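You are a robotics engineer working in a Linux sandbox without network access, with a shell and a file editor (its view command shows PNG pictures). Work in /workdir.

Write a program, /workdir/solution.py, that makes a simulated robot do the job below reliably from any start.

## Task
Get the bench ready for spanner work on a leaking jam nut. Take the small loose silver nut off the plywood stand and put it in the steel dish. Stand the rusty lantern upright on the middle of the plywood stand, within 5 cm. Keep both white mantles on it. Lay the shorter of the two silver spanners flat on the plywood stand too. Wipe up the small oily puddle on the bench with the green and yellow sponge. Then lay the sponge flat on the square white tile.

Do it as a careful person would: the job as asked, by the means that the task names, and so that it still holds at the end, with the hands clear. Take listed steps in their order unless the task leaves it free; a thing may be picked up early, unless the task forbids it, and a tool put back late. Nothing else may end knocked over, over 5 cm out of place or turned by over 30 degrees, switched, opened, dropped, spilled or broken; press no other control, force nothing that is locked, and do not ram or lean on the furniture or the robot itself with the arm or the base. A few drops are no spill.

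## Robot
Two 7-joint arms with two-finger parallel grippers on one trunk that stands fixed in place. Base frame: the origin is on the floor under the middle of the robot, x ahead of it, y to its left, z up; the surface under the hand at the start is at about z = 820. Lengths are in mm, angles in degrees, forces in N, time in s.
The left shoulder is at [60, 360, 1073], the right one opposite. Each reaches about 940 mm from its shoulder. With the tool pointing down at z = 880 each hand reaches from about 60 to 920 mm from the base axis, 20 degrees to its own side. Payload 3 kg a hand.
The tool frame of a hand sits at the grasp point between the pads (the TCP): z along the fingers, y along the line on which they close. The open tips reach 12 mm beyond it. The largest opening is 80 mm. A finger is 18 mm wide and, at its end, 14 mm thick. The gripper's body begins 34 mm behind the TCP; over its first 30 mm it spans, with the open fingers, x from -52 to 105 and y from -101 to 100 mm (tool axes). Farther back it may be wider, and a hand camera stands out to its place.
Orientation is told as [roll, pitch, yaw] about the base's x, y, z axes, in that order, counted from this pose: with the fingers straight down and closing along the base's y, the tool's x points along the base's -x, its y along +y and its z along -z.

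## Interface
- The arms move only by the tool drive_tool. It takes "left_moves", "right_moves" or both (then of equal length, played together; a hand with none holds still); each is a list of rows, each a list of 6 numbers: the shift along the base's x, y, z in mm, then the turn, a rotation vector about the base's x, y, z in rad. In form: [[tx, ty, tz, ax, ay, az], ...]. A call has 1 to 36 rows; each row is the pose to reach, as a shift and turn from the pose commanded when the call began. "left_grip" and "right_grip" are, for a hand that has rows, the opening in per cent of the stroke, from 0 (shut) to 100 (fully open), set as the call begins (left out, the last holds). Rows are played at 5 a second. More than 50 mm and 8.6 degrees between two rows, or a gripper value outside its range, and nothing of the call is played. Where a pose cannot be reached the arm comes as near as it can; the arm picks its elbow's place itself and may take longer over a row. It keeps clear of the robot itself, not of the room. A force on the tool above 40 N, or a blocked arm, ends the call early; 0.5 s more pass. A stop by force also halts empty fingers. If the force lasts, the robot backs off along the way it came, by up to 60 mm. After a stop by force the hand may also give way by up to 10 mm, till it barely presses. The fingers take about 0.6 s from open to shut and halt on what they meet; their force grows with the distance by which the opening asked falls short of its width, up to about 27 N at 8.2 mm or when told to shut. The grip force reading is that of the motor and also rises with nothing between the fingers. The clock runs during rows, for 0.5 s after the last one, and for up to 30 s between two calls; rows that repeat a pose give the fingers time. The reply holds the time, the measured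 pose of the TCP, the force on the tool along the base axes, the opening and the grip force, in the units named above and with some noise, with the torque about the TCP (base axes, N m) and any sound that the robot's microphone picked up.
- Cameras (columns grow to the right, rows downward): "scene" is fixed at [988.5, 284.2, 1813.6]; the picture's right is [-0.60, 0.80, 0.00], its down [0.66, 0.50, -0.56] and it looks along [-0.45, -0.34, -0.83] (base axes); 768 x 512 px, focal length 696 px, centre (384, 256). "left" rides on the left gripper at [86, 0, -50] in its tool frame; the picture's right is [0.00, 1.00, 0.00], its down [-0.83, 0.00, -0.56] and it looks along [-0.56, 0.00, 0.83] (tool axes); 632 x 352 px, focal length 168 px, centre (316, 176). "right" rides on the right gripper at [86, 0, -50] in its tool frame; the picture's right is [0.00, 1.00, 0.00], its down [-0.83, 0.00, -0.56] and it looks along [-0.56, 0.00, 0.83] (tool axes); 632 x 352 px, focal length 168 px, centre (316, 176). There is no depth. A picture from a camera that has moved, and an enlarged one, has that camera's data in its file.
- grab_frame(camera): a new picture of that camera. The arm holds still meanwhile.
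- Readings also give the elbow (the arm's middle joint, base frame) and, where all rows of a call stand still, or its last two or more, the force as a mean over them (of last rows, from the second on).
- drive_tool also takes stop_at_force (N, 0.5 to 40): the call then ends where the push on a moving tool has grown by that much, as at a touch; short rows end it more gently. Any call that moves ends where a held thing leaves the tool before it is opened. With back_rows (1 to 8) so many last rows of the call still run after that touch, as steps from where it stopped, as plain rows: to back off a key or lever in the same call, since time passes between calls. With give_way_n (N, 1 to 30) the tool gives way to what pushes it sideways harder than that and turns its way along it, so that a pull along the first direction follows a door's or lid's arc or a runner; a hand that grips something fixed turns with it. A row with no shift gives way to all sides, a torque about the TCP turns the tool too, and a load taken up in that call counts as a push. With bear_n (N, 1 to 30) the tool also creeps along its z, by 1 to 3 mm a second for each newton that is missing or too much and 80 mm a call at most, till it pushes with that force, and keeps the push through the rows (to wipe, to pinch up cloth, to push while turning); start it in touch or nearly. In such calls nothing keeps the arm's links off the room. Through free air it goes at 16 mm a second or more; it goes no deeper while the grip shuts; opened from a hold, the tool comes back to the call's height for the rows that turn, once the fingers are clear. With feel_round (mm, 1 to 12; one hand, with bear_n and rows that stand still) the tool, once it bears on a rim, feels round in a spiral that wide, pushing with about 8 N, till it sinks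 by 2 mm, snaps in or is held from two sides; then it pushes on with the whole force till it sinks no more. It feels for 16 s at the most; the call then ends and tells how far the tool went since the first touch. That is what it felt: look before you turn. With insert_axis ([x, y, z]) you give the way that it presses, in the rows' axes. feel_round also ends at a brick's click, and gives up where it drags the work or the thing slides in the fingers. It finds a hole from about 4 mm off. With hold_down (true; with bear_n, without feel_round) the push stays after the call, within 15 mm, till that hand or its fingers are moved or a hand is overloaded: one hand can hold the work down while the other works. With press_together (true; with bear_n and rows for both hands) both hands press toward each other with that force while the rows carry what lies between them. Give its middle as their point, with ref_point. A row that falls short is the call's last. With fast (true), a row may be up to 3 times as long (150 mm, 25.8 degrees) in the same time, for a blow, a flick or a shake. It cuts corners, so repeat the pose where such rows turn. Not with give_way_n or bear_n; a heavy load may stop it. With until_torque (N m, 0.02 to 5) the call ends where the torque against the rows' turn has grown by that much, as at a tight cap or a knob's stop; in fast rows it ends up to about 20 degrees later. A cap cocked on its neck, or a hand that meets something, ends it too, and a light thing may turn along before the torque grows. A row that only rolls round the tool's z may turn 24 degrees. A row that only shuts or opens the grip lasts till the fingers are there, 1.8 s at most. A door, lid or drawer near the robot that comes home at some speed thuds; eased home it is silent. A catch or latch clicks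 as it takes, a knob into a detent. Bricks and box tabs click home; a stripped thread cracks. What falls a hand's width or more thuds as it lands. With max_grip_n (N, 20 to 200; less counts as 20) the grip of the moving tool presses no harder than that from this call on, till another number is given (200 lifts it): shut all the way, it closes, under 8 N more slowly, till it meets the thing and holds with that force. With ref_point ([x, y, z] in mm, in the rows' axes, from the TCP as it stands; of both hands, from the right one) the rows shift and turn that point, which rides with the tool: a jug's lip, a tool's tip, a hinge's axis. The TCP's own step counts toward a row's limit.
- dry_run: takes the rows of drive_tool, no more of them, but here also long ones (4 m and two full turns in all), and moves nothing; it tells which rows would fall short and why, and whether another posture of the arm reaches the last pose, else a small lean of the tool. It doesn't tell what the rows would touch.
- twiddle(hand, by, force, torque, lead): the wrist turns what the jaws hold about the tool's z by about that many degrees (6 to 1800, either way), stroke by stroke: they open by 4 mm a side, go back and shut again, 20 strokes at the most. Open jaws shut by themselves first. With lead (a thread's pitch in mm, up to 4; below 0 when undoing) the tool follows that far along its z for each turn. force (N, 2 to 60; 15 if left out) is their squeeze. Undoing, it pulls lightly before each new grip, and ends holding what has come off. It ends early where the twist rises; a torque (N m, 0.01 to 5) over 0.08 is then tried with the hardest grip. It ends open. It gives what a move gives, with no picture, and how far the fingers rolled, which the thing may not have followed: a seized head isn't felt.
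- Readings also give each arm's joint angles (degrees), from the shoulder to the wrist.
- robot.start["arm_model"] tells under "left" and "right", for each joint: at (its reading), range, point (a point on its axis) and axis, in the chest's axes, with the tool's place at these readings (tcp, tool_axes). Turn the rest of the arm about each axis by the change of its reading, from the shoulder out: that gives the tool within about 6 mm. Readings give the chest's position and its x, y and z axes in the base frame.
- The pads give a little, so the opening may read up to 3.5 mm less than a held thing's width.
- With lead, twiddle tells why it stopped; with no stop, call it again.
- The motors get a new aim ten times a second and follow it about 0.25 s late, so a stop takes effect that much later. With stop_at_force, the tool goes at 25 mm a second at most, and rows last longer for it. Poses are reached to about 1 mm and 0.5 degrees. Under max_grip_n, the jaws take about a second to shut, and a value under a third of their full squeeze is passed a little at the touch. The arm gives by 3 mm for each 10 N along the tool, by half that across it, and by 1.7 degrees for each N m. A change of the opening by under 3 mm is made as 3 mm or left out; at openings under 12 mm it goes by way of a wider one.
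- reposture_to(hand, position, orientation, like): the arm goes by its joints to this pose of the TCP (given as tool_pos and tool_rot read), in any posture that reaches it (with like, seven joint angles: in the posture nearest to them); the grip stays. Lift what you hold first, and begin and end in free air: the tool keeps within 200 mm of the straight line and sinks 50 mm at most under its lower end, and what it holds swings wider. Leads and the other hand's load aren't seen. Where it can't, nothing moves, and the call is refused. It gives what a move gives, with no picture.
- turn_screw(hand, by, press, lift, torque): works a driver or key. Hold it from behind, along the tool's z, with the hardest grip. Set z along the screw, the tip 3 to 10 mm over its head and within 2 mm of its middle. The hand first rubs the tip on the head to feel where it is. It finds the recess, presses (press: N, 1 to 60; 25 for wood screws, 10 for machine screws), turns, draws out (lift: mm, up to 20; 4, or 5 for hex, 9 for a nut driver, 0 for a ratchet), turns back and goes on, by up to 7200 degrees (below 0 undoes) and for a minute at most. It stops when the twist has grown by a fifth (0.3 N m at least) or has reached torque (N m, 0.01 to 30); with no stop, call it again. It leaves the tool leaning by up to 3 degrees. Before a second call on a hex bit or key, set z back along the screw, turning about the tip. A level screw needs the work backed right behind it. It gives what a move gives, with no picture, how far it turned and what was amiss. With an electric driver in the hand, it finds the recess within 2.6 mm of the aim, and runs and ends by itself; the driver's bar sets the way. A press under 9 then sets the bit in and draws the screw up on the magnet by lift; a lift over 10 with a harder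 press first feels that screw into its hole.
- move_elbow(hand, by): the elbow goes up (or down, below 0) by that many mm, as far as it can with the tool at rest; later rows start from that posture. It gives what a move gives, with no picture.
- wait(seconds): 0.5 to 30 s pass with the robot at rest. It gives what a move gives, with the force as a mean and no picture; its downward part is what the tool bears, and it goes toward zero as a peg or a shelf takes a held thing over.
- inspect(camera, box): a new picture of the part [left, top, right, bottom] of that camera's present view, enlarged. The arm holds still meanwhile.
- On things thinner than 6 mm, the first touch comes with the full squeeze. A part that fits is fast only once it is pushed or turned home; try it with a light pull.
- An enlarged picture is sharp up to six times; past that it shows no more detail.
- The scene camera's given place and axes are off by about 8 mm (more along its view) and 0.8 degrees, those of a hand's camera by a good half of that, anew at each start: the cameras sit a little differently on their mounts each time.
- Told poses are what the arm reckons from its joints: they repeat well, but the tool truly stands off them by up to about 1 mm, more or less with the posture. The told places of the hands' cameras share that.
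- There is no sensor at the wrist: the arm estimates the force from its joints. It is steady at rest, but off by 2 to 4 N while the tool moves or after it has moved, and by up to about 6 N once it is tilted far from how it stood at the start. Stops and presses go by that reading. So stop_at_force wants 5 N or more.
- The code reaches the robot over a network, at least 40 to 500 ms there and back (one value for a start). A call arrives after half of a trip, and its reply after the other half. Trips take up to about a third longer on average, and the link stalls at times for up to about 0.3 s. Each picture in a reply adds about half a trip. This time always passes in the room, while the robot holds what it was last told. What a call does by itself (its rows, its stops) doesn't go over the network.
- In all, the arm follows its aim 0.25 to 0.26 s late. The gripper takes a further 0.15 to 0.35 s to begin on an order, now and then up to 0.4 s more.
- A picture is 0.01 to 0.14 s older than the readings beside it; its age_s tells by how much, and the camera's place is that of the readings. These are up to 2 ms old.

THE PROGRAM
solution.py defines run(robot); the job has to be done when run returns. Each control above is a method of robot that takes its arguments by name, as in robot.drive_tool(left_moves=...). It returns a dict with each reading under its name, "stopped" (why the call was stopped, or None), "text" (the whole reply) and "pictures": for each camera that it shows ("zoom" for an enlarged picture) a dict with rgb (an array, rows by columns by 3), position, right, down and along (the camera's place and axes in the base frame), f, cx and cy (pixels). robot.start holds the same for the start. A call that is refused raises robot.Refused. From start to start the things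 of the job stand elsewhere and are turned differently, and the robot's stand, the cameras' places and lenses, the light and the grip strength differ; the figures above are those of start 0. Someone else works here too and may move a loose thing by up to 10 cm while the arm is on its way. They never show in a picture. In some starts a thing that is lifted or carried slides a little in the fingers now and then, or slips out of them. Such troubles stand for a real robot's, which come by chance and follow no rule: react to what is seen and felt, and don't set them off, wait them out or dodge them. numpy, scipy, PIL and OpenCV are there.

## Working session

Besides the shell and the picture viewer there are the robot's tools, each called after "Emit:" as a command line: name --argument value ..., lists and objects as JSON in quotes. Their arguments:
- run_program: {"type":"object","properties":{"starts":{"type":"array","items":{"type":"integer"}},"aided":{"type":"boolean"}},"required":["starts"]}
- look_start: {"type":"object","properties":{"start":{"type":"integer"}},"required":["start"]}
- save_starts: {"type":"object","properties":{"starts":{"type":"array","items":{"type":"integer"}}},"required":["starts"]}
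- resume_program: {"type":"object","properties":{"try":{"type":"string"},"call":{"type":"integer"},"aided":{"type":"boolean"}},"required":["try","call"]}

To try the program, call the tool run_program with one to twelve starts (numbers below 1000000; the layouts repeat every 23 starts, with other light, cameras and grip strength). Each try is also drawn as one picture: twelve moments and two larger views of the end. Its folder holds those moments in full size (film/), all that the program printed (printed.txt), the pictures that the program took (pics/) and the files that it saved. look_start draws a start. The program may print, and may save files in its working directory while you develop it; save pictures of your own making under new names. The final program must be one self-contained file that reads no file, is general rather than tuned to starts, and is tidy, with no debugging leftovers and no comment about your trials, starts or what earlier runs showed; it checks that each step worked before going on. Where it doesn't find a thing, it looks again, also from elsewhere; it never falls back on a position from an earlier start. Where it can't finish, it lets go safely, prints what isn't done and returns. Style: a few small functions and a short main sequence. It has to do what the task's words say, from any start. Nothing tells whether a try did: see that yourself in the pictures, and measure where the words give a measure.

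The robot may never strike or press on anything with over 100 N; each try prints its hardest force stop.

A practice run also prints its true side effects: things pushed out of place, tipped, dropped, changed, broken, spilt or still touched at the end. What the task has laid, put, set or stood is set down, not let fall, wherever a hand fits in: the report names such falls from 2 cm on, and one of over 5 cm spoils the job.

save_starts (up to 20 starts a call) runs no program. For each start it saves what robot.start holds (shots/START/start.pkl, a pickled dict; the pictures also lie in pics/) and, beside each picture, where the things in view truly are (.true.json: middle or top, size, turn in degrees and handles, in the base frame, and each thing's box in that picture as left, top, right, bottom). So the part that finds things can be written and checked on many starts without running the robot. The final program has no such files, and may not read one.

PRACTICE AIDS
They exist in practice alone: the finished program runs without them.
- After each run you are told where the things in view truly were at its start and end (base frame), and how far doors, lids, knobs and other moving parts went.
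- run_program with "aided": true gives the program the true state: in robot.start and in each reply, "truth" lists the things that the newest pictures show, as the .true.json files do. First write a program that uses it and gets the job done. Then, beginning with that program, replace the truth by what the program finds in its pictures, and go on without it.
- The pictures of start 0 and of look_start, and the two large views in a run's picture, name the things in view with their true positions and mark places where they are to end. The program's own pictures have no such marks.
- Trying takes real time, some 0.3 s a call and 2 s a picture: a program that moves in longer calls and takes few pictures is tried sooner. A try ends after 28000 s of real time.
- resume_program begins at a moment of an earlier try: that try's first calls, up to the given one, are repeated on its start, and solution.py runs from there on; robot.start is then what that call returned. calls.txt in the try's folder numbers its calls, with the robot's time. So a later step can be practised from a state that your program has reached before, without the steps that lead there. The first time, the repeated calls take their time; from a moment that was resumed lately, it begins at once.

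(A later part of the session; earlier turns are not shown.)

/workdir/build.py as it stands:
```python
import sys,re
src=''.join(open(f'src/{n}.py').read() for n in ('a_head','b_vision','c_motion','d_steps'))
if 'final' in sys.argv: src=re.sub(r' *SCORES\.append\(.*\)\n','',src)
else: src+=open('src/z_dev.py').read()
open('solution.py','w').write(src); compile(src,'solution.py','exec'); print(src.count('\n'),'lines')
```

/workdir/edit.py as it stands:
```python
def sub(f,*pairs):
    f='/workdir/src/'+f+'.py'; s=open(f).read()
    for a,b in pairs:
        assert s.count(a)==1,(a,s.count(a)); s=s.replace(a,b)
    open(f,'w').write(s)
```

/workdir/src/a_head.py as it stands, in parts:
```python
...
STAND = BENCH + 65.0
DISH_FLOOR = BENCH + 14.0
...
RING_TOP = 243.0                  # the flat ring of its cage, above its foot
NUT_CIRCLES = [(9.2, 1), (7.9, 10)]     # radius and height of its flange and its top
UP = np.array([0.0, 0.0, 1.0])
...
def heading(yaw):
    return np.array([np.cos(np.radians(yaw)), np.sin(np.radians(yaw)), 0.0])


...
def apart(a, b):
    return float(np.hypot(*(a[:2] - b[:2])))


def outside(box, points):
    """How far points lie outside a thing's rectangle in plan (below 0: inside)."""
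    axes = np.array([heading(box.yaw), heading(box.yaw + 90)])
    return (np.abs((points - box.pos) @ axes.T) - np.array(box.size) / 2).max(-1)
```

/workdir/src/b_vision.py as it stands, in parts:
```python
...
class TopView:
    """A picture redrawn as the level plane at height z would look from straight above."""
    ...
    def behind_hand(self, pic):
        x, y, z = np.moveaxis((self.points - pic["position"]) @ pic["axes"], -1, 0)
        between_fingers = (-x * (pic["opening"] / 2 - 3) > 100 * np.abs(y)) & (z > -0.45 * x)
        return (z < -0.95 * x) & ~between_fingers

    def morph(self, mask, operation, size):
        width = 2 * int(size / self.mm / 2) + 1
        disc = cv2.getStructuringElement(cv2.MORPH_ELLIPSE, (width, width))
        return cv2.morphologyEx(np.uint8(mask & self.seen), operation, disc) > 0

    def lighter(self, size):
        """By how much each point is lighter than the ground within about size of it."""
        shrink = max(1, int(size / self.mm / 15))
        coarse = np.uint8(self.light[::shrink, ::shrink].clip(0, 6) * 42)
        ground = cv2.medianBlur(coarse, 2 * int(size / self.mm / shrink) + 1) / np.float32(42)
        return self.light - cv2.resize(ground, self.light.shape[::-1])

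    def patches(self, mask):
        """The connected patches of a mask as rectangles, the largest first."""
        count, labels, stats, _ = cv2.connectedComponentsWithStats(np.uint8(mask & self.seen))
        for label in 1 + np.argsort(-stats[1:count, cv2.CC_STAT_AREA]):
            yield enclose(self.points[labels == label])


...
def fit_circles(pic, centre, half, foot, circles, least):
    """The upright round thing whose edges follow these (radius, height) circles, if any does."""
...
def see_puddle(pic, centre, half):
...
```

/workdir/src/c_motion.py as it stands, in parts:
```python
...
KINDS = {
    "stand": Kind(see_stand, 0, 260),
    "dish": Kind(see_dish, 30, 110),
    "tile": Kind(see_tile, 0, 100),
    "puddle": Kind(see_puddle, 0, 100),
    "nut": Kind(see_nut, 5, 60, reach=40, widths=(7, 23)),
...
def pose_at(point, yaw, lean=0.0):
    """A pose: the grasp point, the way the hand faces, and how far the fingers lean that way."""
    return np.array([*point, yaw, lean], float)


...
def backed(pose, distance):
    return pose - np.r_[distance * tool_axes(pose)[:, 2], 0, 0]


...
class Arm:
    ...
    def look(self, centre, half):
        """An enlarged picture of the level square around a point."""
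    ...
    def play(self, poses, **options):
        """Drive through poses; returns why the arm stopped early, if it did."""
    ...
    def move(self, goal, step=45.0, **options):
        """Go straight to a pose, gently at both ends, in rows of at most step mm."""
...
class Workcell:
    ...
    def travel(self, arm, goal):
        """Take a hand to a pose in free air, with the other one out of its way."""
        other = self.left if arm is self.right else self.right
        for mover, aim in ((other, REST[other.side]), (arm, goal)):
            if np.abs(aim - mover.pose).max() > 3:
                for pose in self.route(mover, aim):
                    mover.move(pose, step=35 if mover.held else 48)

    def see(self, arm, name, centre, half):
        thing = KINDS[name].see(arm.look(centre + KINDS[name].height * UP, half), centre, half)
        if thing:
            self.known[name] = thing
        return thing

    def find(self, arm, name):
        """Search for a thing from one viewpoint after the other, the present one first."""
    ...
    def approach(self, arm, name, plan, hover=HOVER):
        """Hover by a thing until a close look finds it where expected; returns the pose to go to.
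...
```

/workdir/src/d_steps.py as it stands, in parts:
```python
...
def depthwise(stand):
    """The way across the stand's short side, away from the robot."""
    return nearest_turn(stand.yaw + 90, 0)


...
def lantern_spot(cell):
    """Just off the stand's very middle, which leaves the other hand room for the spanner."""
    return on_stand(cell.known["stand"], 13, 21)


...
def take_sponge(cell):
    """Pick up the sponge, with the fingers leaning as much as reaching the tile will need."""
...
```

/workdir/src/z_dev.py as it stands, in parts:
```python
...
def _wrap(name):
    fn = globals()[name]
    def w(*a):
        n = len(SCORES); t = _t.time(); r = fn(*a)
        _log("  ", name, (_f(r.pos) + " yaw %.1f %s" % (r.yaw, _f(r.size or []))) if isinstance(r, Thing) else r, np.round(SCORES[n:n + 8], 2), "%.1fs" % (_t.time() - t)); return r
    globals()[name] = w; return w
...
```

View /workdir/view/a.png

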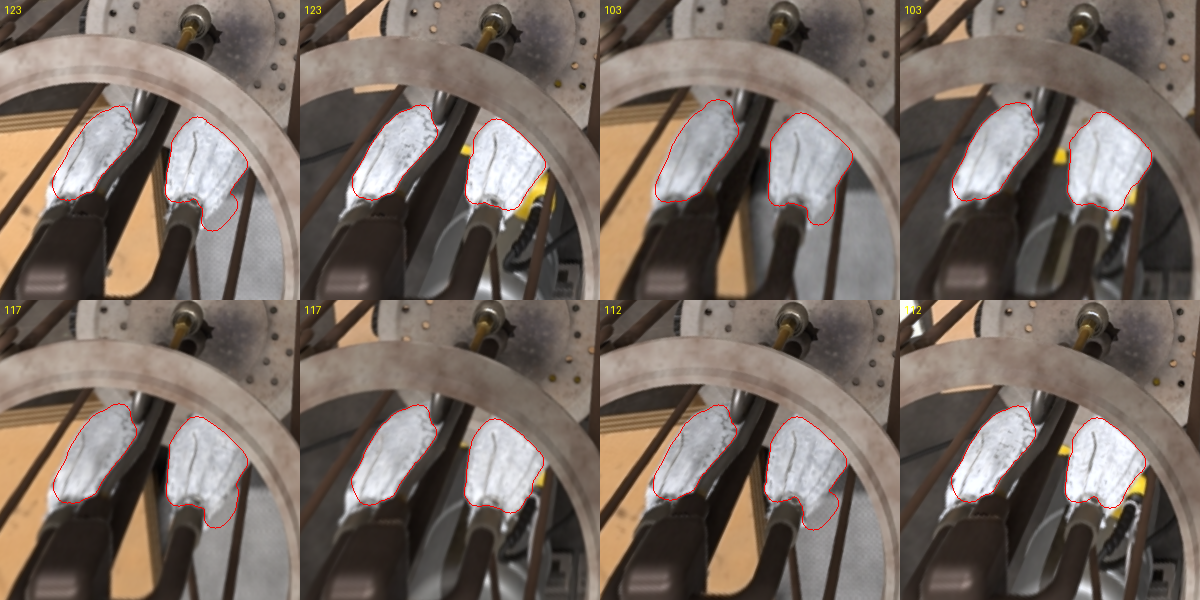

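```bash
cd /workdir && python - <<'E'
from edit import sub
sub('a_head',("NUT_CIRCLES = [(9.2, 1), (7.9, 10)]     # radius and height of its flange and its top\n",""))
sub('b_vision',("NUT_CIRCLES, 0.35)","[(9.2, 1), (7.9, 10)], 0.33)"),("TILE_TOP, 0.85)","TILE_TOP, 0.76)"),
("        self.seen &= ~self.behind_hand(pic)\n","        self.seen &= ~self.behind_hand(pic)\n        self.radius = np.hypot(*np.meshgrid(steps, steps))\n"),
('''def see_spanner(''','''def count_mantles(pic, lantern):
    view = TopView(pic, lantern.pos, 60, lantern.pos[2] + RING_TOP - 40)
    inside = view.radius < 42
    mask = inside & (view.red - view.blue < 0.08)
    mask &= view.light > np.percentile(view.light[inside], 90) - 0.7
    mask = view.morph(view.morph(mask, cv2.MORPH_CLOSE, 2), cv2.MORPH_OPEN, 9)
    return sum(patch.size[0] > 20 for patch in view.patches(mask))


def see_spanner('''))
sub('c_motion',('hold=40, widths=(40.6, 64)','hold=40, widths=(36, 64)'),
('''        self.joints = np''','''        self.squeeze = reply[f"{self.side}_grip_force"]
        self.joints = np'''),
('''        if self.held and not KINDS[self.held].widths[0] < self.opening < KINDS[self.held].widths[1]:
            return False
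        return bool(self.held)
''','''        least, most = KINDS[self.held].widths if self.held else (0, 0)
        return least < self.opening < most and self.squeeze > 2.5
'''),
('''        """Creep to a pose; returns whether a touch ended the move."""
        count = int(np.linalg.norm((goal - self.pose)[:3]) / 3) + 1
        return bool(self.play(np.linspace(self.pose, goal, count + 1)[1:], stop_at_force=6))
''','''        """Creep to a pose, slowest at the end; returns whether a touch ended the move."""
        length = np.linalg.norm((goal - self.pose)[:3]) + 1e-6
        to_go = np.r_[np.arange(0, 12, 1.2), np.arange(12, length, 3.0)]
        shares = to_go[to_go < length][::-1] / length
        return bool(self.play(goal + shares[:, None] * (self.pose - goal), stop_at_force=6))
'''),
("        self.wiped = False\n","        self.spill, self.wiped, self.mantles = None, False, 2\n"),
("width * 100 / 80}","float(width) * 100 / 80}"),
)
sub('d_steps',('''    cell.approach(cell.right, "dish", over_dish)
    floor = np.array([*cell.known["dish"].pos[:2], DISH_FLOOR])
    nut = fit_circles(cell.right.look(floor, 70), floor, 70, DISH_FLOOR, NUT_CIRCLES, 0.35)
    return bool(nut) and apart(nut.pos, floor) < 62
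''','''    """The dish's floor is smooth, so any fine dark detail on it is the nut."""
    floor = cell.approach(cell.right, "dish", over_dish)[:3]
    view = TopView(cell.right.look(floor, 70), floor, 70, DISH_FLOOR + 5)
    return ((view.lighter(6) < -0.25) & (view.radius < 55)).sum() * view.mm ** 2 > 30
'''),
('''    foot = cell.known["lantern"].pos
    return foot[2] == STAND and apart(foot, lantern_spot(cell)) < 10''','''    lantern = cell.known["lantern"]
    cell.mantles = count_mantles(cell.left.look(lantern.pos + 200 * UP, 70), lantern)
    return lantern.pos[2] == STAND and apart(lantern.pos, lantern_spot(cell)) < 10'''),
('''def over_puddle(cell, lean):
    return pose_at(cell.known["puddle"].pos + 21 * UP, depthwise(cell.known["stand"]), lean)
''','''def over_puddle(cell, puddle, lean=0):
    return pose_at(puddle.pos + 21 * UP, depthwise(cell.known["stand"]), lean)
'''),
('''    if "puddle" not in cell.known:
        cell.approach(arm, "puddle", lambda arm, _: [over_puddle(cell, 0)])
    take_sponge(cell)
    middle = over_puddle(cell, arm.taken_at[4])
    sweep = (cell.known["puddle"].size[0] / 2 + 32) * heading(middle[3] + 90)''','''    if not cell.spill:
        cell.find(arm, "puddle")
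    take_sponge(cell)
    if not cell.spill:
        cell.approach(arm, "puddle", lambda arm, puddle: [over_puddle(cell, puddle)], 230)
        cell.spill = cell.known["puddle"]
    middle = over_puddle(cell, cell.spill, arm.taken_at[4])
    sweep = (cell.spill.size[0] / 2 + 32) * heading(middle[3] + 90)'''),
('''    arm, puddle = cell.right, cell.known["puddle"]
    cell.travel(arm, backed(over_puddle(cell, 0), 230))
    rest = see_puddle(arm.look(puddle.pos, 80), puddle.pos, 80)
    return rest is None or outside(puddle, rest.pos) > 15''','''    cell.travel(cell.right, backed(over_puddle(cell, cell.spill), 230))
    rest = cell.see(cell.right, "puddle", cell.spill.pos, 80)
    return rest is None or outside(cell.spill, rest.pos) > 15'''),
('''    print("Not done: " + "; ".join(step[0] for step in to_do) if to_do else "The job is done.")''',
'''    undone = [step[0] for step in to_do] + ["keep both mantles on the lantern"] * (cell.mantles < 2)
    print("Not done: " + "; ".join(undone) if undone else "The job is done.")'''),
)
sub('z_dev',("STEPS[:] =",'_wrap("count_mantles")\nSTEPS[:] ='))
E
python build.py
```

```text
880 lines
```

Emit:
run_program --starts '[200,201,202,203,204,205,206,207]'

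```text
start 200: the program ran to its end; ended at 344 s after 153 calls; force stops 1, the hardest at 40 N; side effects: none; picture: runs/009_start200/film.png
truly, at the start (base frame, mm): hood nut middle [820.0, 165.0, 890.0], turned -46.0 degrees; steel parts dish middle [535.0, -362.0, 841.0], turned -2.0 degrees; pressure lantern middle [540.0, 300.0, 987.0], turned -90.0 degrees; plywood work stand top [800.0, 81.0, 885.0], turned -84.0 degrees; five-sixteenths spanner middle [444.0, -31.0, 822.0], turned 64.0 degrees; sponge middle [443.0, 130.0, 836.0]; glue drip tile middle [882.0, -267.0, 823.0], turned -110.0 degrees; right mantle holder middle [551.0, 279.0, 1047.0], turned to 0.0 degrees (shut 0.0, open 8.0); lantern mantle middle [551.0, 281.0, 1023.0], turned -90.0 degrees; lantern mantle middle [551.0, 324.0, 1024.0], turned -90.0 degrees; looped generator tube middle [530.0, 296.0, 1004.0], turned -90.0 degrees; lantern bail middle [570.0, 258.0, 938.0], turned to -0.0 degrees (shut 0.0, open 160.0); fuel valve wheel middle [554.0, 224.0, 924.0], turned to 0.0 degrees (shut 0.0, open 180.0); filler cap middle [463.0, 297.0, 903.0], turned -90.0 degrees
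truly, at the end (base frame, mm): hood nut middle [537.0, -362.0, 839.0], turned -69.0 degrees; steel parts dish middle [535.0, -362.0, 841.0], turned -2.0 degrees; pressure lantern middle [797.0, 104.0, 1052.0], turned -90.0 degrees; plywood work stand top [800.0, 81.0, 885.0], turned -84.0 degrees; five-sixteenths spanner middle [761.0, -37.0, 887.0], turned 36.0 degrees; sponge middle [885.0, -267.0, 842.0]; glue drip tile middle [882.0, -267.0, 823.0], turned -110.0 degrees
truly, parts that move: right mantle holder turns from 0 (shut) to 8 (open) degrees: 0 at the start, 0 to 0 on the way, 0 at the end; lantern bail turns from 0 (shut) to 160 (open) degrees: -0 at the start, -0 to -0 on the way, -0 at the end; fuel valve wheel turns from 0 (shut) to 180 (open) degrees: 0 at the start, 0 to 0 on the way, 0 at the end; generator jam nut turns from 0 (shut) to 1440 (open) degrees: 0 at the start, 0 to 0 on the way, 0 at the end; glue gun trigger turns from 0 (shut) to 16 (open) degrees: -0 at the start, -0 to -0 on the way, -0 at the end; stove case handle turns from 0 (shut) to 90 (open) degrees: -0 at the start, -0 to -0 on the way, -0 at the end; pump plunger slides from 0 (shut) to 90 (open) mm: 0 at the start, 0 to 0 on the way, 0 at the end; lighter trigger slides from 0 (shut) to 9 (open) mm: -0 at the start, -0 to -0 on the way, -0 at the end
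Setback: the fingers missed the nut
Setback: stopped in row 10 (right hand): the force on the tool passed its limit at 40 N (the readings are from after the stop); the commanded pose is now the measured one
The job is done.

start 201: the program ran to its end; ended at 179 s after 106 calls; force stops 0; side effects: sponge was laid on the spill, not wiped over it; picture: runs/009_start201/film.png
truly, at the start (base frame, mm): hood nut middle [814.0, 42.0, 890.0], turned 27.0 degrees; steel parts dish middle [454.0, -491.0, 841.0], turned 7.0 degrees; pressure lantern middle [440.0, 200.0, 987.0], turned -90.0 degrees; plywood work stand top [700.0, -19.0, 885.0], turned -84.0 degrees; five-sixteenths spanner middle [372.0, -167.0, 822.0], turned 3.0 degrees; sponge middle [323.0, -43.0, 836.0]; glue drip tile middle [718.0, -389.0, 823.0], turned 98.0 degrees; lantern bail middle [470.0, 158.0, 938.0], turned to -0.0 degrees (shut 0.0, open 160.0); fuel valve wheel middle [454.0, 124.0, 924.0], turned to 0.0 degrees (shut 0.0, open 180.0); cable tie tail middle [895.0, 15.0, 989.0], turned to -0.0 degrees (shut 0.0, open -80.0); plywood work stand middle [700.0, -19.0, 852.0], turned -84.0 degrees; stove knob middle [800.0, 179.0, 878.0], turned -69.0 degrees; brass hand pump middle [580.0, -330.0, 830.0], turned 90.0 degrees; pump plunger middle [580.0, -400.0, 830.0], slid to 0.0 (shut 0.0, open 90.0); long gas lighter middle [636.0, -433.0, 829.0], turned -90.0 degrees; hard foam pad middle [730.0, 222.0, 840.0], turned -90.0 degrees
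truly, at the end (base frame, mm): hood nut middle [455.0, -491.0, 839.0], turned -27.0 degrees; steel parts dish middle [454.0, -491.0, 841.0], turned 7.0 degrees; pressure lantern middle [466.0, 233.0, 1000.0], turned 144.0 degrees; plywood work stand top [700.0, -19.0, 885.0], turned -84.0 degrees; five-sixteenths spanner middle [372.0, -167.0, 822.0], turned 3.0 degrees; sponge middle [323.0, -43.0, 836.0]; glue drip tile middle [718.0, -389.0, 823.0], turned 98.0 degrees; left mantle holder middle [452.0, 236.0, 1064.0], turned to 0.0 degrees (shut 0.0, open 8.0); lantern mantle middle [433.0, 248.0, 1021.0], turned 144.0 degrees; lantern mantle middle [462.0, 226.0, 1045.0], turned 144.0 degrees; looped generator tube middle [463.0, 249.0, 1012.0], turned 144.0 degrees; lantern bail middle [423.0, 215.0, 938.0], turned to 6.8 degrees (shut 0.0, open 160.0); fuel valve wheel middle [429.0, 236.0, 908.0], turned to 0.0 degrees (shut 0.0, open 180.0)
truly, parts that move: lantern bail turns from 0 (shut) to 160 (open) degrees: -0 at the start, -0 to 6.8 on the way, 6.8 at the end; fuel valve wheel turns from 0 (shut) to 180 (open) degrees: 0 at the start, 0 to 0 on the way, 0 at the end; cable tie tail turns from 0 (shut) to -80 (open) degrees: -0 at the start, -0 to -0 on the way, -0 at the end; pump plunger slides from 0 (shut) to 90 (open) mm: 0 at the start, 0 to 0 on the way, 0 at the end; lighter trigger slides from 0 (shut) to 9 (open) mm: -0 at the start, -0 to -0 on the way, -0 at the end; glue gun trigger turns from 0 (shut) to 16 (open) degrees: -0 at the start, -0 to -0 on the way, -0 at the end; stove case handle turns from 0 (shut) to 90 (open) degrees: -0 at the start, -0 to -0 on the way, -0 at the end; left mantle holder turns from 0 (shut) to 8 (open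) degrees: 0 at the start, 0 to 0 on the way, 0 at the end
Setback: something is in the way under the hand
Setback: the lantern is nowhere to be seen
Setback: the lantern is nowhere to be seen
Setback: the lantern is nowhere to be seen
Setback: the lantern is nowhere to be seen
Setback: the lantern is nowhere to be seen
Setback: the lantern is nowhere to be seen
Setback: the lantern is nowhere to be seen
Setback: the lantern is nowhere to be seen
Setback: the lantern is nowhere to be seen
Not done: stand the lantern on the plywood stand; lay the short spanner on the plywood stand; wipe up the puddle; lay the sponge on the tile

start 202: the program ran to its end; ended at 216 s after 94 calls; force stops 0; side effects: none; picture: runs/009_start202/film.png
truly, at the start (base frame, mm): hood nut middle [657.0, 55.0, 890.0], turned 78.0 degrees; steel parts dish middle [344.0, -324.0, 841.0], turned -5.0 degrees; pressure lantern middle [440.0, 250.0, 987.0], turned -90.0 degrees; plywood work stand top [700.0, 31.0, 885.0], turned -84.0 degrees; five-sixteenths spanner middle [447.0, -231.0, 822.0], turned 90.0 degrees; sponge middle [328.0, 59.0, 836.0]; glue drip tile middle [739.0, -386.0, 823.0], turned 136.0 degrees; right mantle holder middle [451.0, 229.0, 1047.0], turned to 0.0 degrees (shut 0.0, open 8.0); lantern mantle middle [451.0, 231.0, 1023.0], turned -90.0 degrees; left mantle holder middle [451.0, 272.0, 1047.0], turned to 0.0 degrees (shut 0.0, open 8.0); lantern mantle middle [451.0, 274.0, 1024.0], turned -90.0 degrees; looped generator tube middle [430.0, 246.0, 1004.0], turned -90.0 degrees; lantern bail middle [470.0, 208.0, 938.0], turned to -0.0 degrees (shut 0.0, open 160.0); fuel valve wheel middle [454.0, 174.0, 924.0], turned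 to 0.0 degrees (shut 0.0, open 180.0); cable tie tail middle [895.0, 65.0, 989.0], turned to -0.0 degrees (shut 0.0, open -80.0); plywood work stand middle [700.0, 31.0, 852.0], turned -84.0 degrees
truly, at the end (base frame, mm): hood nut middle [344.0, -322.0, 839.0], turned 58.0 degrees; steel parts dish middle [344.0, -324.0, 841.0], turned -5.0 degrees; pressure lantern middle [701.0, 58.0, 1052.0], turned -90.0 degrees; plywood work stand top [700.0, 31.0, 885.0], turned -84.0 degrees; five-sixteenths spanner middle [662.0, -82.0, 887.0], turned -145.0 degrees; sponge middle [741.0, -384.0, 842.0]; glue drip tile middle [739.0, -386.0, 823.0], turned 136.0 degrees
truly, parts that move: right mantle holder turns from 0 (shut) to 8 (open) degrees: 0 at the start, 0 to 0 on the way, 0 at the end; left mantle holder turns from 0 (shut) to 8 (open) degrees: 0 at the start, 0 to 0 on the way, 0 at the end; lantern bail turns from 0 (shut) to 160 (open) degrees: -0 at the start, -0 to -0 on the way, -0 at the end; fuel valve wheel turns from 0 (shut) to 180 (open) degrees: 0 at the start, 0 to 0 on the way, 0 at the end; cable tie tail turns from 0 (shut) to -80 (open) degrees: -0 at the start, -0 to -0 on the way, -0 at the end; glue gun trigger turns from 0 (shut) to 16 (open) degrees: -0 at the start, -0 to -0 on the way, -0 at the end; pump plunger slides from 0 (shut) to 90 (open) mm: 0 at the start, 0 to 0 on the way, 0 at the end; lighter trigger slides from 0 (shut) to 9 (open) mm: -0 at the start, -0 to -0 on the way, -0 at the end
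The job is done.

start 203: the program ran to its end; ended at 239 s after 113 calls; force stops 0; side effects: none; picture: runs/009_start203/film.png
truly, at the start (base frame, mm): hood nut middle [770.0, 218.0, 890.0], turned -90.0 degrees; steel parts dish middle [401.0, -295.0, 841.0], turned -74.0 degrees; pressure lantern middle [490.0, 300.0, 987.0], turned -90.0 degrees; plywood work stand top [750.0, 81.0, 885.0], turned -84.0 degrees; five-sixteenths spanner middle [379.0, -40.0, 822.0], turned -10.0 degrees; sponge middle [535.0, -6.0, 836.0]; glue drip tile middle [818.0, -209.0, 823.0], turned 45.0 degrees; left mantle holder middle [501.0, 322.0, 1047.0], turned to 0.0 degrees (shut 0.0, open 8.0); lantern mantle middle [501.0, 281.0, 1023.0], turned -90.0 degrees; lantern mantle middle [501.0, 324.0, 1024.0], turned -90.0 degrees; looped generator tube middle [480.0, 296.0, 1004.0], turned -90.0 degrees; lantern bail middle [520.0, 258.0, 938.0], turned to -0.0 degrees (shut 0.0, open 160.0); fuel valve wheel middle [504.0, 224.0, 924.0], turned to 0.0 degrees (shut 0.0, open 180.0); pump plunger middle [630.0, -300.0, 830.0], slid to 0.0 (shut 0.0, open 90.0); brass hand pump middle [630.0, -230.0, 830.0], turned 90.0 degrees; lighter trigger middle [674.0, -309.0, 829.0], slid to -0.0 (shut 0.0, open 9.0)
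truly, at the end (base frame, mm): hood nut middle [402.0, -296.0, 839.0], turned -120.0 degrees; steel parts dish middle [401.0, -295.0, 841.0], turned -74.0 degrees; pressure lantern middle [754.0, 103.0, 1052.0], turned -90.0 degrees; plywood work stand top [750.0, 81.0, 885.0], turned -84.0 degrees; five-sixteenths spanner middle [714.0, -40.0, 887.0], turned 36.0 degrees; sponge middle [819.0, -209.0, 842.0]; glue drip tile middle [818.0, -209.0, 823.0], turned 45.0 degrees
truly, parts that move: left mantle holder turns from 0 (shut) to 8 (open) degrees: 0 at the start, 0 to 0 on the way, 0 at the end; lantern bail turns from 0 (shut) to 160 (open) degrees: -0 at the start, -0 to -0 on the way, -0 at the end; fuel valve wheel turns from 0 (shut) to 180 (open) degrees: 0 at the start, 0 to 0 on the way, 0 at the end; pump plunger slides from 0 (shut) to 90 (open) mm: 0 at the start, 0 to 0 on the way, 0 at the end; lighter trigger slides from 0 (shut) to 9 (open) mm: -0 at the start, -0 to -0 on the way, -0 at the end; right mantle holder turns from 0 (shut) to 8 (open) degrees: 0 at the start, 0 to 0 on the way, 0 at the end; generator jam nut turns from 0 (shut) to 1440 (open) degrees: 0 at the start, 0 to 0 on the way, 0 at the end; cable tie tail turns from 0 (shut) to -80 (open) degrees: -0 at the start, -0 to -0 on the way, -0 at the end
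The job is done.

start 204: the program ran to its end; ended at 238 s after 116 calls; force stops 0; side effects: none; picture: runs/009_start204/film.png
truly, at the start (base frame, mm): hood nut middle [765.0, 133.0, 890.0], turned 91.0 degrees; steel parts dish middle [447.0, -267.0, 841.0], turned 168.0 degrees; pressure lantern middle [490.0, 250.0, 987.0], turned -90.0 degrees; plywood work stand top [750.0, 31.0, 885.0], turned -84.0 degrees; five-sixteenths spanner middle [467.0, -129.0, 822.0], turned 3.0 degrees; sponge middle [422.0, -40.0, 836.0]; glue drip tile middle [850.0, -238.0, 823.0], turned 104.0 degrees; left mantle holder middle [501.0, 272.0, 1047.0], turned to 0.0 degrees (shut 0.0, open 8.0); right mantle holder middle [501.0, 229.0, 1047.0], turned to 0.0 degrees (shut 0.0, open 8.0); lantern mantle middle [501.0, 274.0, 1024.0], turned -90.0 degrees; lantern mantle middle [501.0, 231.0, 1023.0], turned -90.0 degrees; looped generator tube middle [480.0, 246.0, 1004.0], turned -90.0 degrees; lantern bail middle [520.0, 208.0, 938.0], turned to -0.0 degrees (shut 0.0, open 160.0); fuel valve wheel middle [504.0, 174.0, 924.0], turned to 0.0 degrees (shut 0.0, open 180.0); filler cap middle [413.0, 247.0, 903.0], turned -90.0 degrees
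truly, at the end (base frame, mm): hood nut middle [448.0, -266.0, 839.0], turned 65.0 degrees; steel parts dish middle [447.0, -267.0, 841.0], turned 168.0 degrees; pressure lantern middle [752.0, 58.0, 1052.0], turned -90.0 degrees; plywood work stand top [750.0, 31.0, 885.0], turned -84.0 degrees; five-sixteenths spanner middle [709.0, -80.0, 887.0], turned 40.0 degrees; sponge middle [854.0, -247.0, 842.0]; glue drip tile middle [850.0, -238.0, 823.0], turned 104.0 degrees
truly, parts that move: left mantle holder turns from 0 (shut) to 8 (open) degrees: 0 at the start, 0 to 0 on the way, 0 at the end; right mantle holder turns from 0 (shut) to 8 (open) degrees: 0 at the start, 0 to 0 on the way, 0 at the end; lantern bail turns from 0 (shut) to 160 (open) degrees: -0 at the start, -0 to -0 on the way, -0 at the end; fuel valve wheel turns from 0 (shut) to 180 (open) degrees: 0 at the start, 0 to 0 on the way, 0 at the end; generator jam nut turns from 0 (shut) to 1440 (open) degrees: 0 at the start, 0 to 0 on the way, 0 at the end; cable tie tail turns from 0 (shut) to -80 (open) degrees: -0 at the start, -0 to -0 on the way, -0 at the end; glue gun trigger turns from 0 (shut) to 16 (open) degrees: -0 at the start, -0 to -0 on the way, -0 at the end; pump plunger slides from 0 (shut) to 90 (open) mm: 0 at the start, 0 to 0 on the way, 0 at the end
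Setback: the fingers missed the nut
The job is done.

start 205: the program ran to its end; ended at 240 s after 110 calls; force stops 0; side effects: none; picture: runs/009_start205/film.png
truly, at the start (base frame, mm): hood nut middle [712.0, 110.0, 890.0], turned -111.0 degrees; steel parts dish middle [373.0, -398.0, 841.0], turned 103.0 degrees; pressure lantern middle [440.0, 250.0, 987.0], turned -90.0 degrees; plywood work stand top [700.0, 31.0, 885.0], turned -84.0 degrees; five-sixteenths spanner middle [301.0, -206.0, 822.0], turned -85.0 degrees; sponge middle [384.0, -86.0, 836.0]; glue drip tile middle [762.0, -243.0, 823.0], turned 144.0 degrees; right mantle holder middle [451.0, 229.0, 1047.0], turned to 0.0 degrees (shut 0.0, open 8.0); lantern mantle middle [451.0, 231.0, 1023.0], turned -90.0 degrees; lantern mantle middle [451.0, 274.0, 1024.0], turned -90.0 degrees; looped generator tube middle [430.0, 246.0, 1004.0], turned -90.0 degrees; lantern bail middle [470.0, 208.0, 938.0], turned to -0.0 degrees (shut 0.0, open 160.0); cable tie tail middle [895.0, 65.0, 989.0], turned to -0.0 degrees (shut 0.0, open -80.0); fuel valve wheel middle [454.0, 174.0, 924.0], turned to 0.0 degrees (shut 0.0, open 180.0); stove knob middle [800.0, 229.0, 878.0], turned -69.0 degrees; hard foam pad middle [730.0, 272.0, 840.0], turned -90.0 degrees
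truly, at the end (base frame, mm): hood nut middle [374.0, -400.0, 839.0], turned -137.0 degrees; steel parts dish middle [373.0, -398.0, 841.0], turned 103.0 degrees; pressure lantern middle [705.0, 36.0, 1052.0], turned -11.0 degrees; plywood work stand top [700.0, 31.0, 885.0], turned -84.0 degrees; five-sixteenths spanner middle [656.0, -96.0, 887.0], turned 40.0 degrees; sponge middle [773.0, -249.0, 842.0]; glue drip tile middle [762.0, -243.0, 823.0], turned 144.0 degrees
truly, parts that move: right mantle holder turns from 0 (shut) to 8 (open) degrees: 0 at the start, 0 to 0 on the way, 0 at the end; lantern bail turns from 0 (shut) to 160 (open) degrees: -0 at the start, -0 to -0 on the way, -0 at the end; cable tie tail turns from 0 (shut) to -80 (open) degrees: -0 at the start, -0 to -0 on the way, -0 at the end; fuel valve wheel turns from 0 (shut) to 180 (open) degrees: 0 at the start, 0 to 0 on the way, 0 at the end; left mantle holder turns from 0 (shut) to 8 (open) degrees: 0 at the start, 0 to 0 on the way, 0 at the end; glue gun trigger turns from 0 (shut) to 16 (open) degrees: -0 at the start, -0 to -0 on the way, -0 at the end; stove case handle turns from 0 (shut) to 90 (open) degrees: -0 at the start, -0 to -0 on the way, -0 at the end; pump plunger slides from 0 (shut) to 90 (open) mm: 0 at the start, 0 to 0 on the way, 0 at the end
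Setback: stopped in row 28 (left hand): the held thing left the tool; the commanded pose is now the measured one
Not done: keep both mantles on the lantern

start 206: the program ran to its end; ended at 242 s after 104 calls; force stops 0; side effects: none; picture: runs/009_start206/film.png
truly, at the start (base frame, mm): hood nut middle [787.0, 53.0, 890.0], turned -164.0 degrees; steel parts dish middle [435.0, -440.0, 841.0], turned 109.0 degrees; pressure lantern middle [440.0, 200.0, 987.0], turned -90.0 degrees; plywood work stand top [700.0, -19.0, 885.0], turned -84.0 degrees; five-sixteenths spanner middle [448.0, -107.0, 822.0], turned -180.0 degrees; sponge middle [311.0, -24.0, 836.0]; glue drip tile middle [745.0, -307.0, 823.0], turned -99.0 degrees; lantern mantle middle [451.0, 181.0, 1023.0], turned -90.0 degrees; lantern mantle middle [451.0, 224.0, 1024.0], turned -90.0 degrees; looped generator tube middle [430.0, 196.0, 1004.0], turned -90.0 degrees; lantern bail middle [470.0, 158.0, 938.0], turned to -0.0 degrees (shut 0.0, open 160.0); stove knob middle [800.0, 179.0, 878.0], turned -69.0 degrees; fuel valve wheel middle [454.0, 124.0, 924.0], turned to 0.0 degrees (shut 0.0, open 180.0); cable tie tail middle [895.0, 15.0, 989.0], turned to -0.0 degrees (shut 0.0, open -80.0); hard foam pad middle [730.0, 222.0, 840.0], turned -90.0 degrees; brass hand pump middle [580.0, -330.0, 830.0], turned 90.0 degrees
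truly, at the end (base frame, mm): hood nut middle [437.0, -441.0, 839.0], turned 159.0 degrees; steel parts dish middle [435.0, -440.0, 841.0], turned 109.0 degrees; pressure lantern middle [697.0, 1.0, 1052.0], turned -90.0 degrees; plywood work stand top [700.0, -19.0, 885.0], turned -84.0 degrees; five-sixteenths spanner middle [661.0, -143.0, 887.0], turned -148.0 degrees; sponge middle [748.0, -306.0, 842.0]; glue drip tile middle [745.0, -307.0, 823.0], turned -99.0 degrees
truly, parts that move: lantern bail turns from 0 (shut) to 160 (open) degrees: -0 at the start, -0 to -0 on the way, -0 at the end; fuel valve wheel turns from 0 (shut) to 180 (open) degrees: 0 at the start, 0 to 0 on the way, 0 at the end; cable tie tail turns from 0 (shut) to -80 (open) degrees: -0 at the start, -0 to -0 on the way, -0 at the end; pump plunger slides from 0 (shut) to 90 (open) mm: 0 at the start, 0 to 0 on the way, 0 at the end; right mantle holder turns from 0 (shut) to 8 (open) degrees: 0 at the start, 0 to 0 on the way, 0 at the end; glue gun trigger turns from 0 (shut) to 16 (open) degrees: -0 at the start, -0 to -0 on the way, -0 at the end; stove case handle turns from 0 (shut) to 90 (open) degrees: -0 at the start, -0 to -0 on the way, -0 at the end; lighter trigger slides from 0 (shut) to 9 (open) mm: -0 at the start, -0 to -0 on the way, -0 at the end
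Setback: the fingers missed the nut
The job is done.

start 207: the program ran to its end; ended at 211 s after 96 calls; force stops 1, the hardest at 40 N; side effects: none; picture: runs/009_start207/film.png
truly, at the start (base frame, mm): hood nut middle [811.0, 37.0, 890.0], turned 96.0 degrees; steel parts dish middle [389.0, -226.0, 841.0], turned -173.0 degrees; pressure lantern middle [440.0, 300.0, 987.0], turned -90.0 degrees; plywood work stand top [700.0, 81.0, 885.0], turned -84.0 degrees; five-sixteenths spanner middle [359.0, -45.0, 822.0], turned -36.0 degrees; sponge middle [303.0, 89.0, 836.0]; glue drip tile middle [761.0, -286.0, 823.0], turned -174.0 degrees; left mantle holder middle [451.0, 322.0, 1047.0], turned to 0.0 degrees (shut 0.0, open 8.0); lantern mantle middle [451.0, 281.0, 1023.0], turned -90.0 degrees; lantern mantle middle [451.0, 324.0, 1024.0], turned -90.0 degrees; lantern bail middle [470.0, 258.0, 938.0], turned to -0.0 degrees (shut 0.0, open 160.0); fuel valve wheel middle [454.0, 224.0, 924.0], turned to 0.0 degrees (shut 0.0, open 180.0); brass hand pump middle [580.0, -230.0, 830.0], turned 90.0 degrees; long gas lighter middle [636.0, -333.0, 829.0], turned -90.0 degrees; pump plunger middle [580.0, -300.0, 830.0], slid to 0.0 (shut 0.0, open 90.0); lighter trigger middle [624.0, -309.0, 829.0], slid to -0.0 (shut 0.0, open 9.0)
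truly, at the end (base frame, mm): hood nut middle [389.0, -227.0, 839.0], turned 72.0 degrees; steel parts dish middle [389.0, -226.0, 841.0], turned -173.0 degrees; pressure lantern middle [691.0, 100.0, 1052.0], turned -90.0 degrees; plywood work stand top [700.0, 81.0, 885.0], turned -84.0 degrees; five-sixteenths spanner middle [657.0, -42.0, 887.0], turned 37.0 degrees; sponge middle [762.0, -287.0, 842.0]; glue drip tile middle [761.0, -286.0, 823.0], turned -174.0 degrees
truly, parts that move: left mantle holder turns from 0 (shut) to 8 (open) degrees: 0 at the start, 0 to 0 on the way, 0 at the end; lantern bail turns from 0 (shut) to 160 (open) degrees: -0 at the start, -0 to -0 on the way, -0 at the end; fuel valve wheel turns from 0 (shut) to 180 (open) degrees: 0 at the start, 0 to 0 on the way, 0 at the end; pump plunger slides from 0 (shut) to 90 (open) mm: 0 at the start, 0 to 0 on the way, 0 at the end; lighter trigger slides from 0 (shut) to 9 (open) mm: -0 at the start, -0 to -0 on the way, -0 at the end; cable tie tail turns from 0 (shut) to -80 (open) degrees: -0 at the start, -0 to -0 on the way, -0 at the end; right mantle holder turns from 0 (shut) to 8 (open) degrees: 0 at the start, 0 to 0 on the way, 0 at the end; stove case handle turns from 0 (shut) to 90 (open) degrees: -0 at the start, -0 to -0 on the way, -0 at the end
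The job is done.
```

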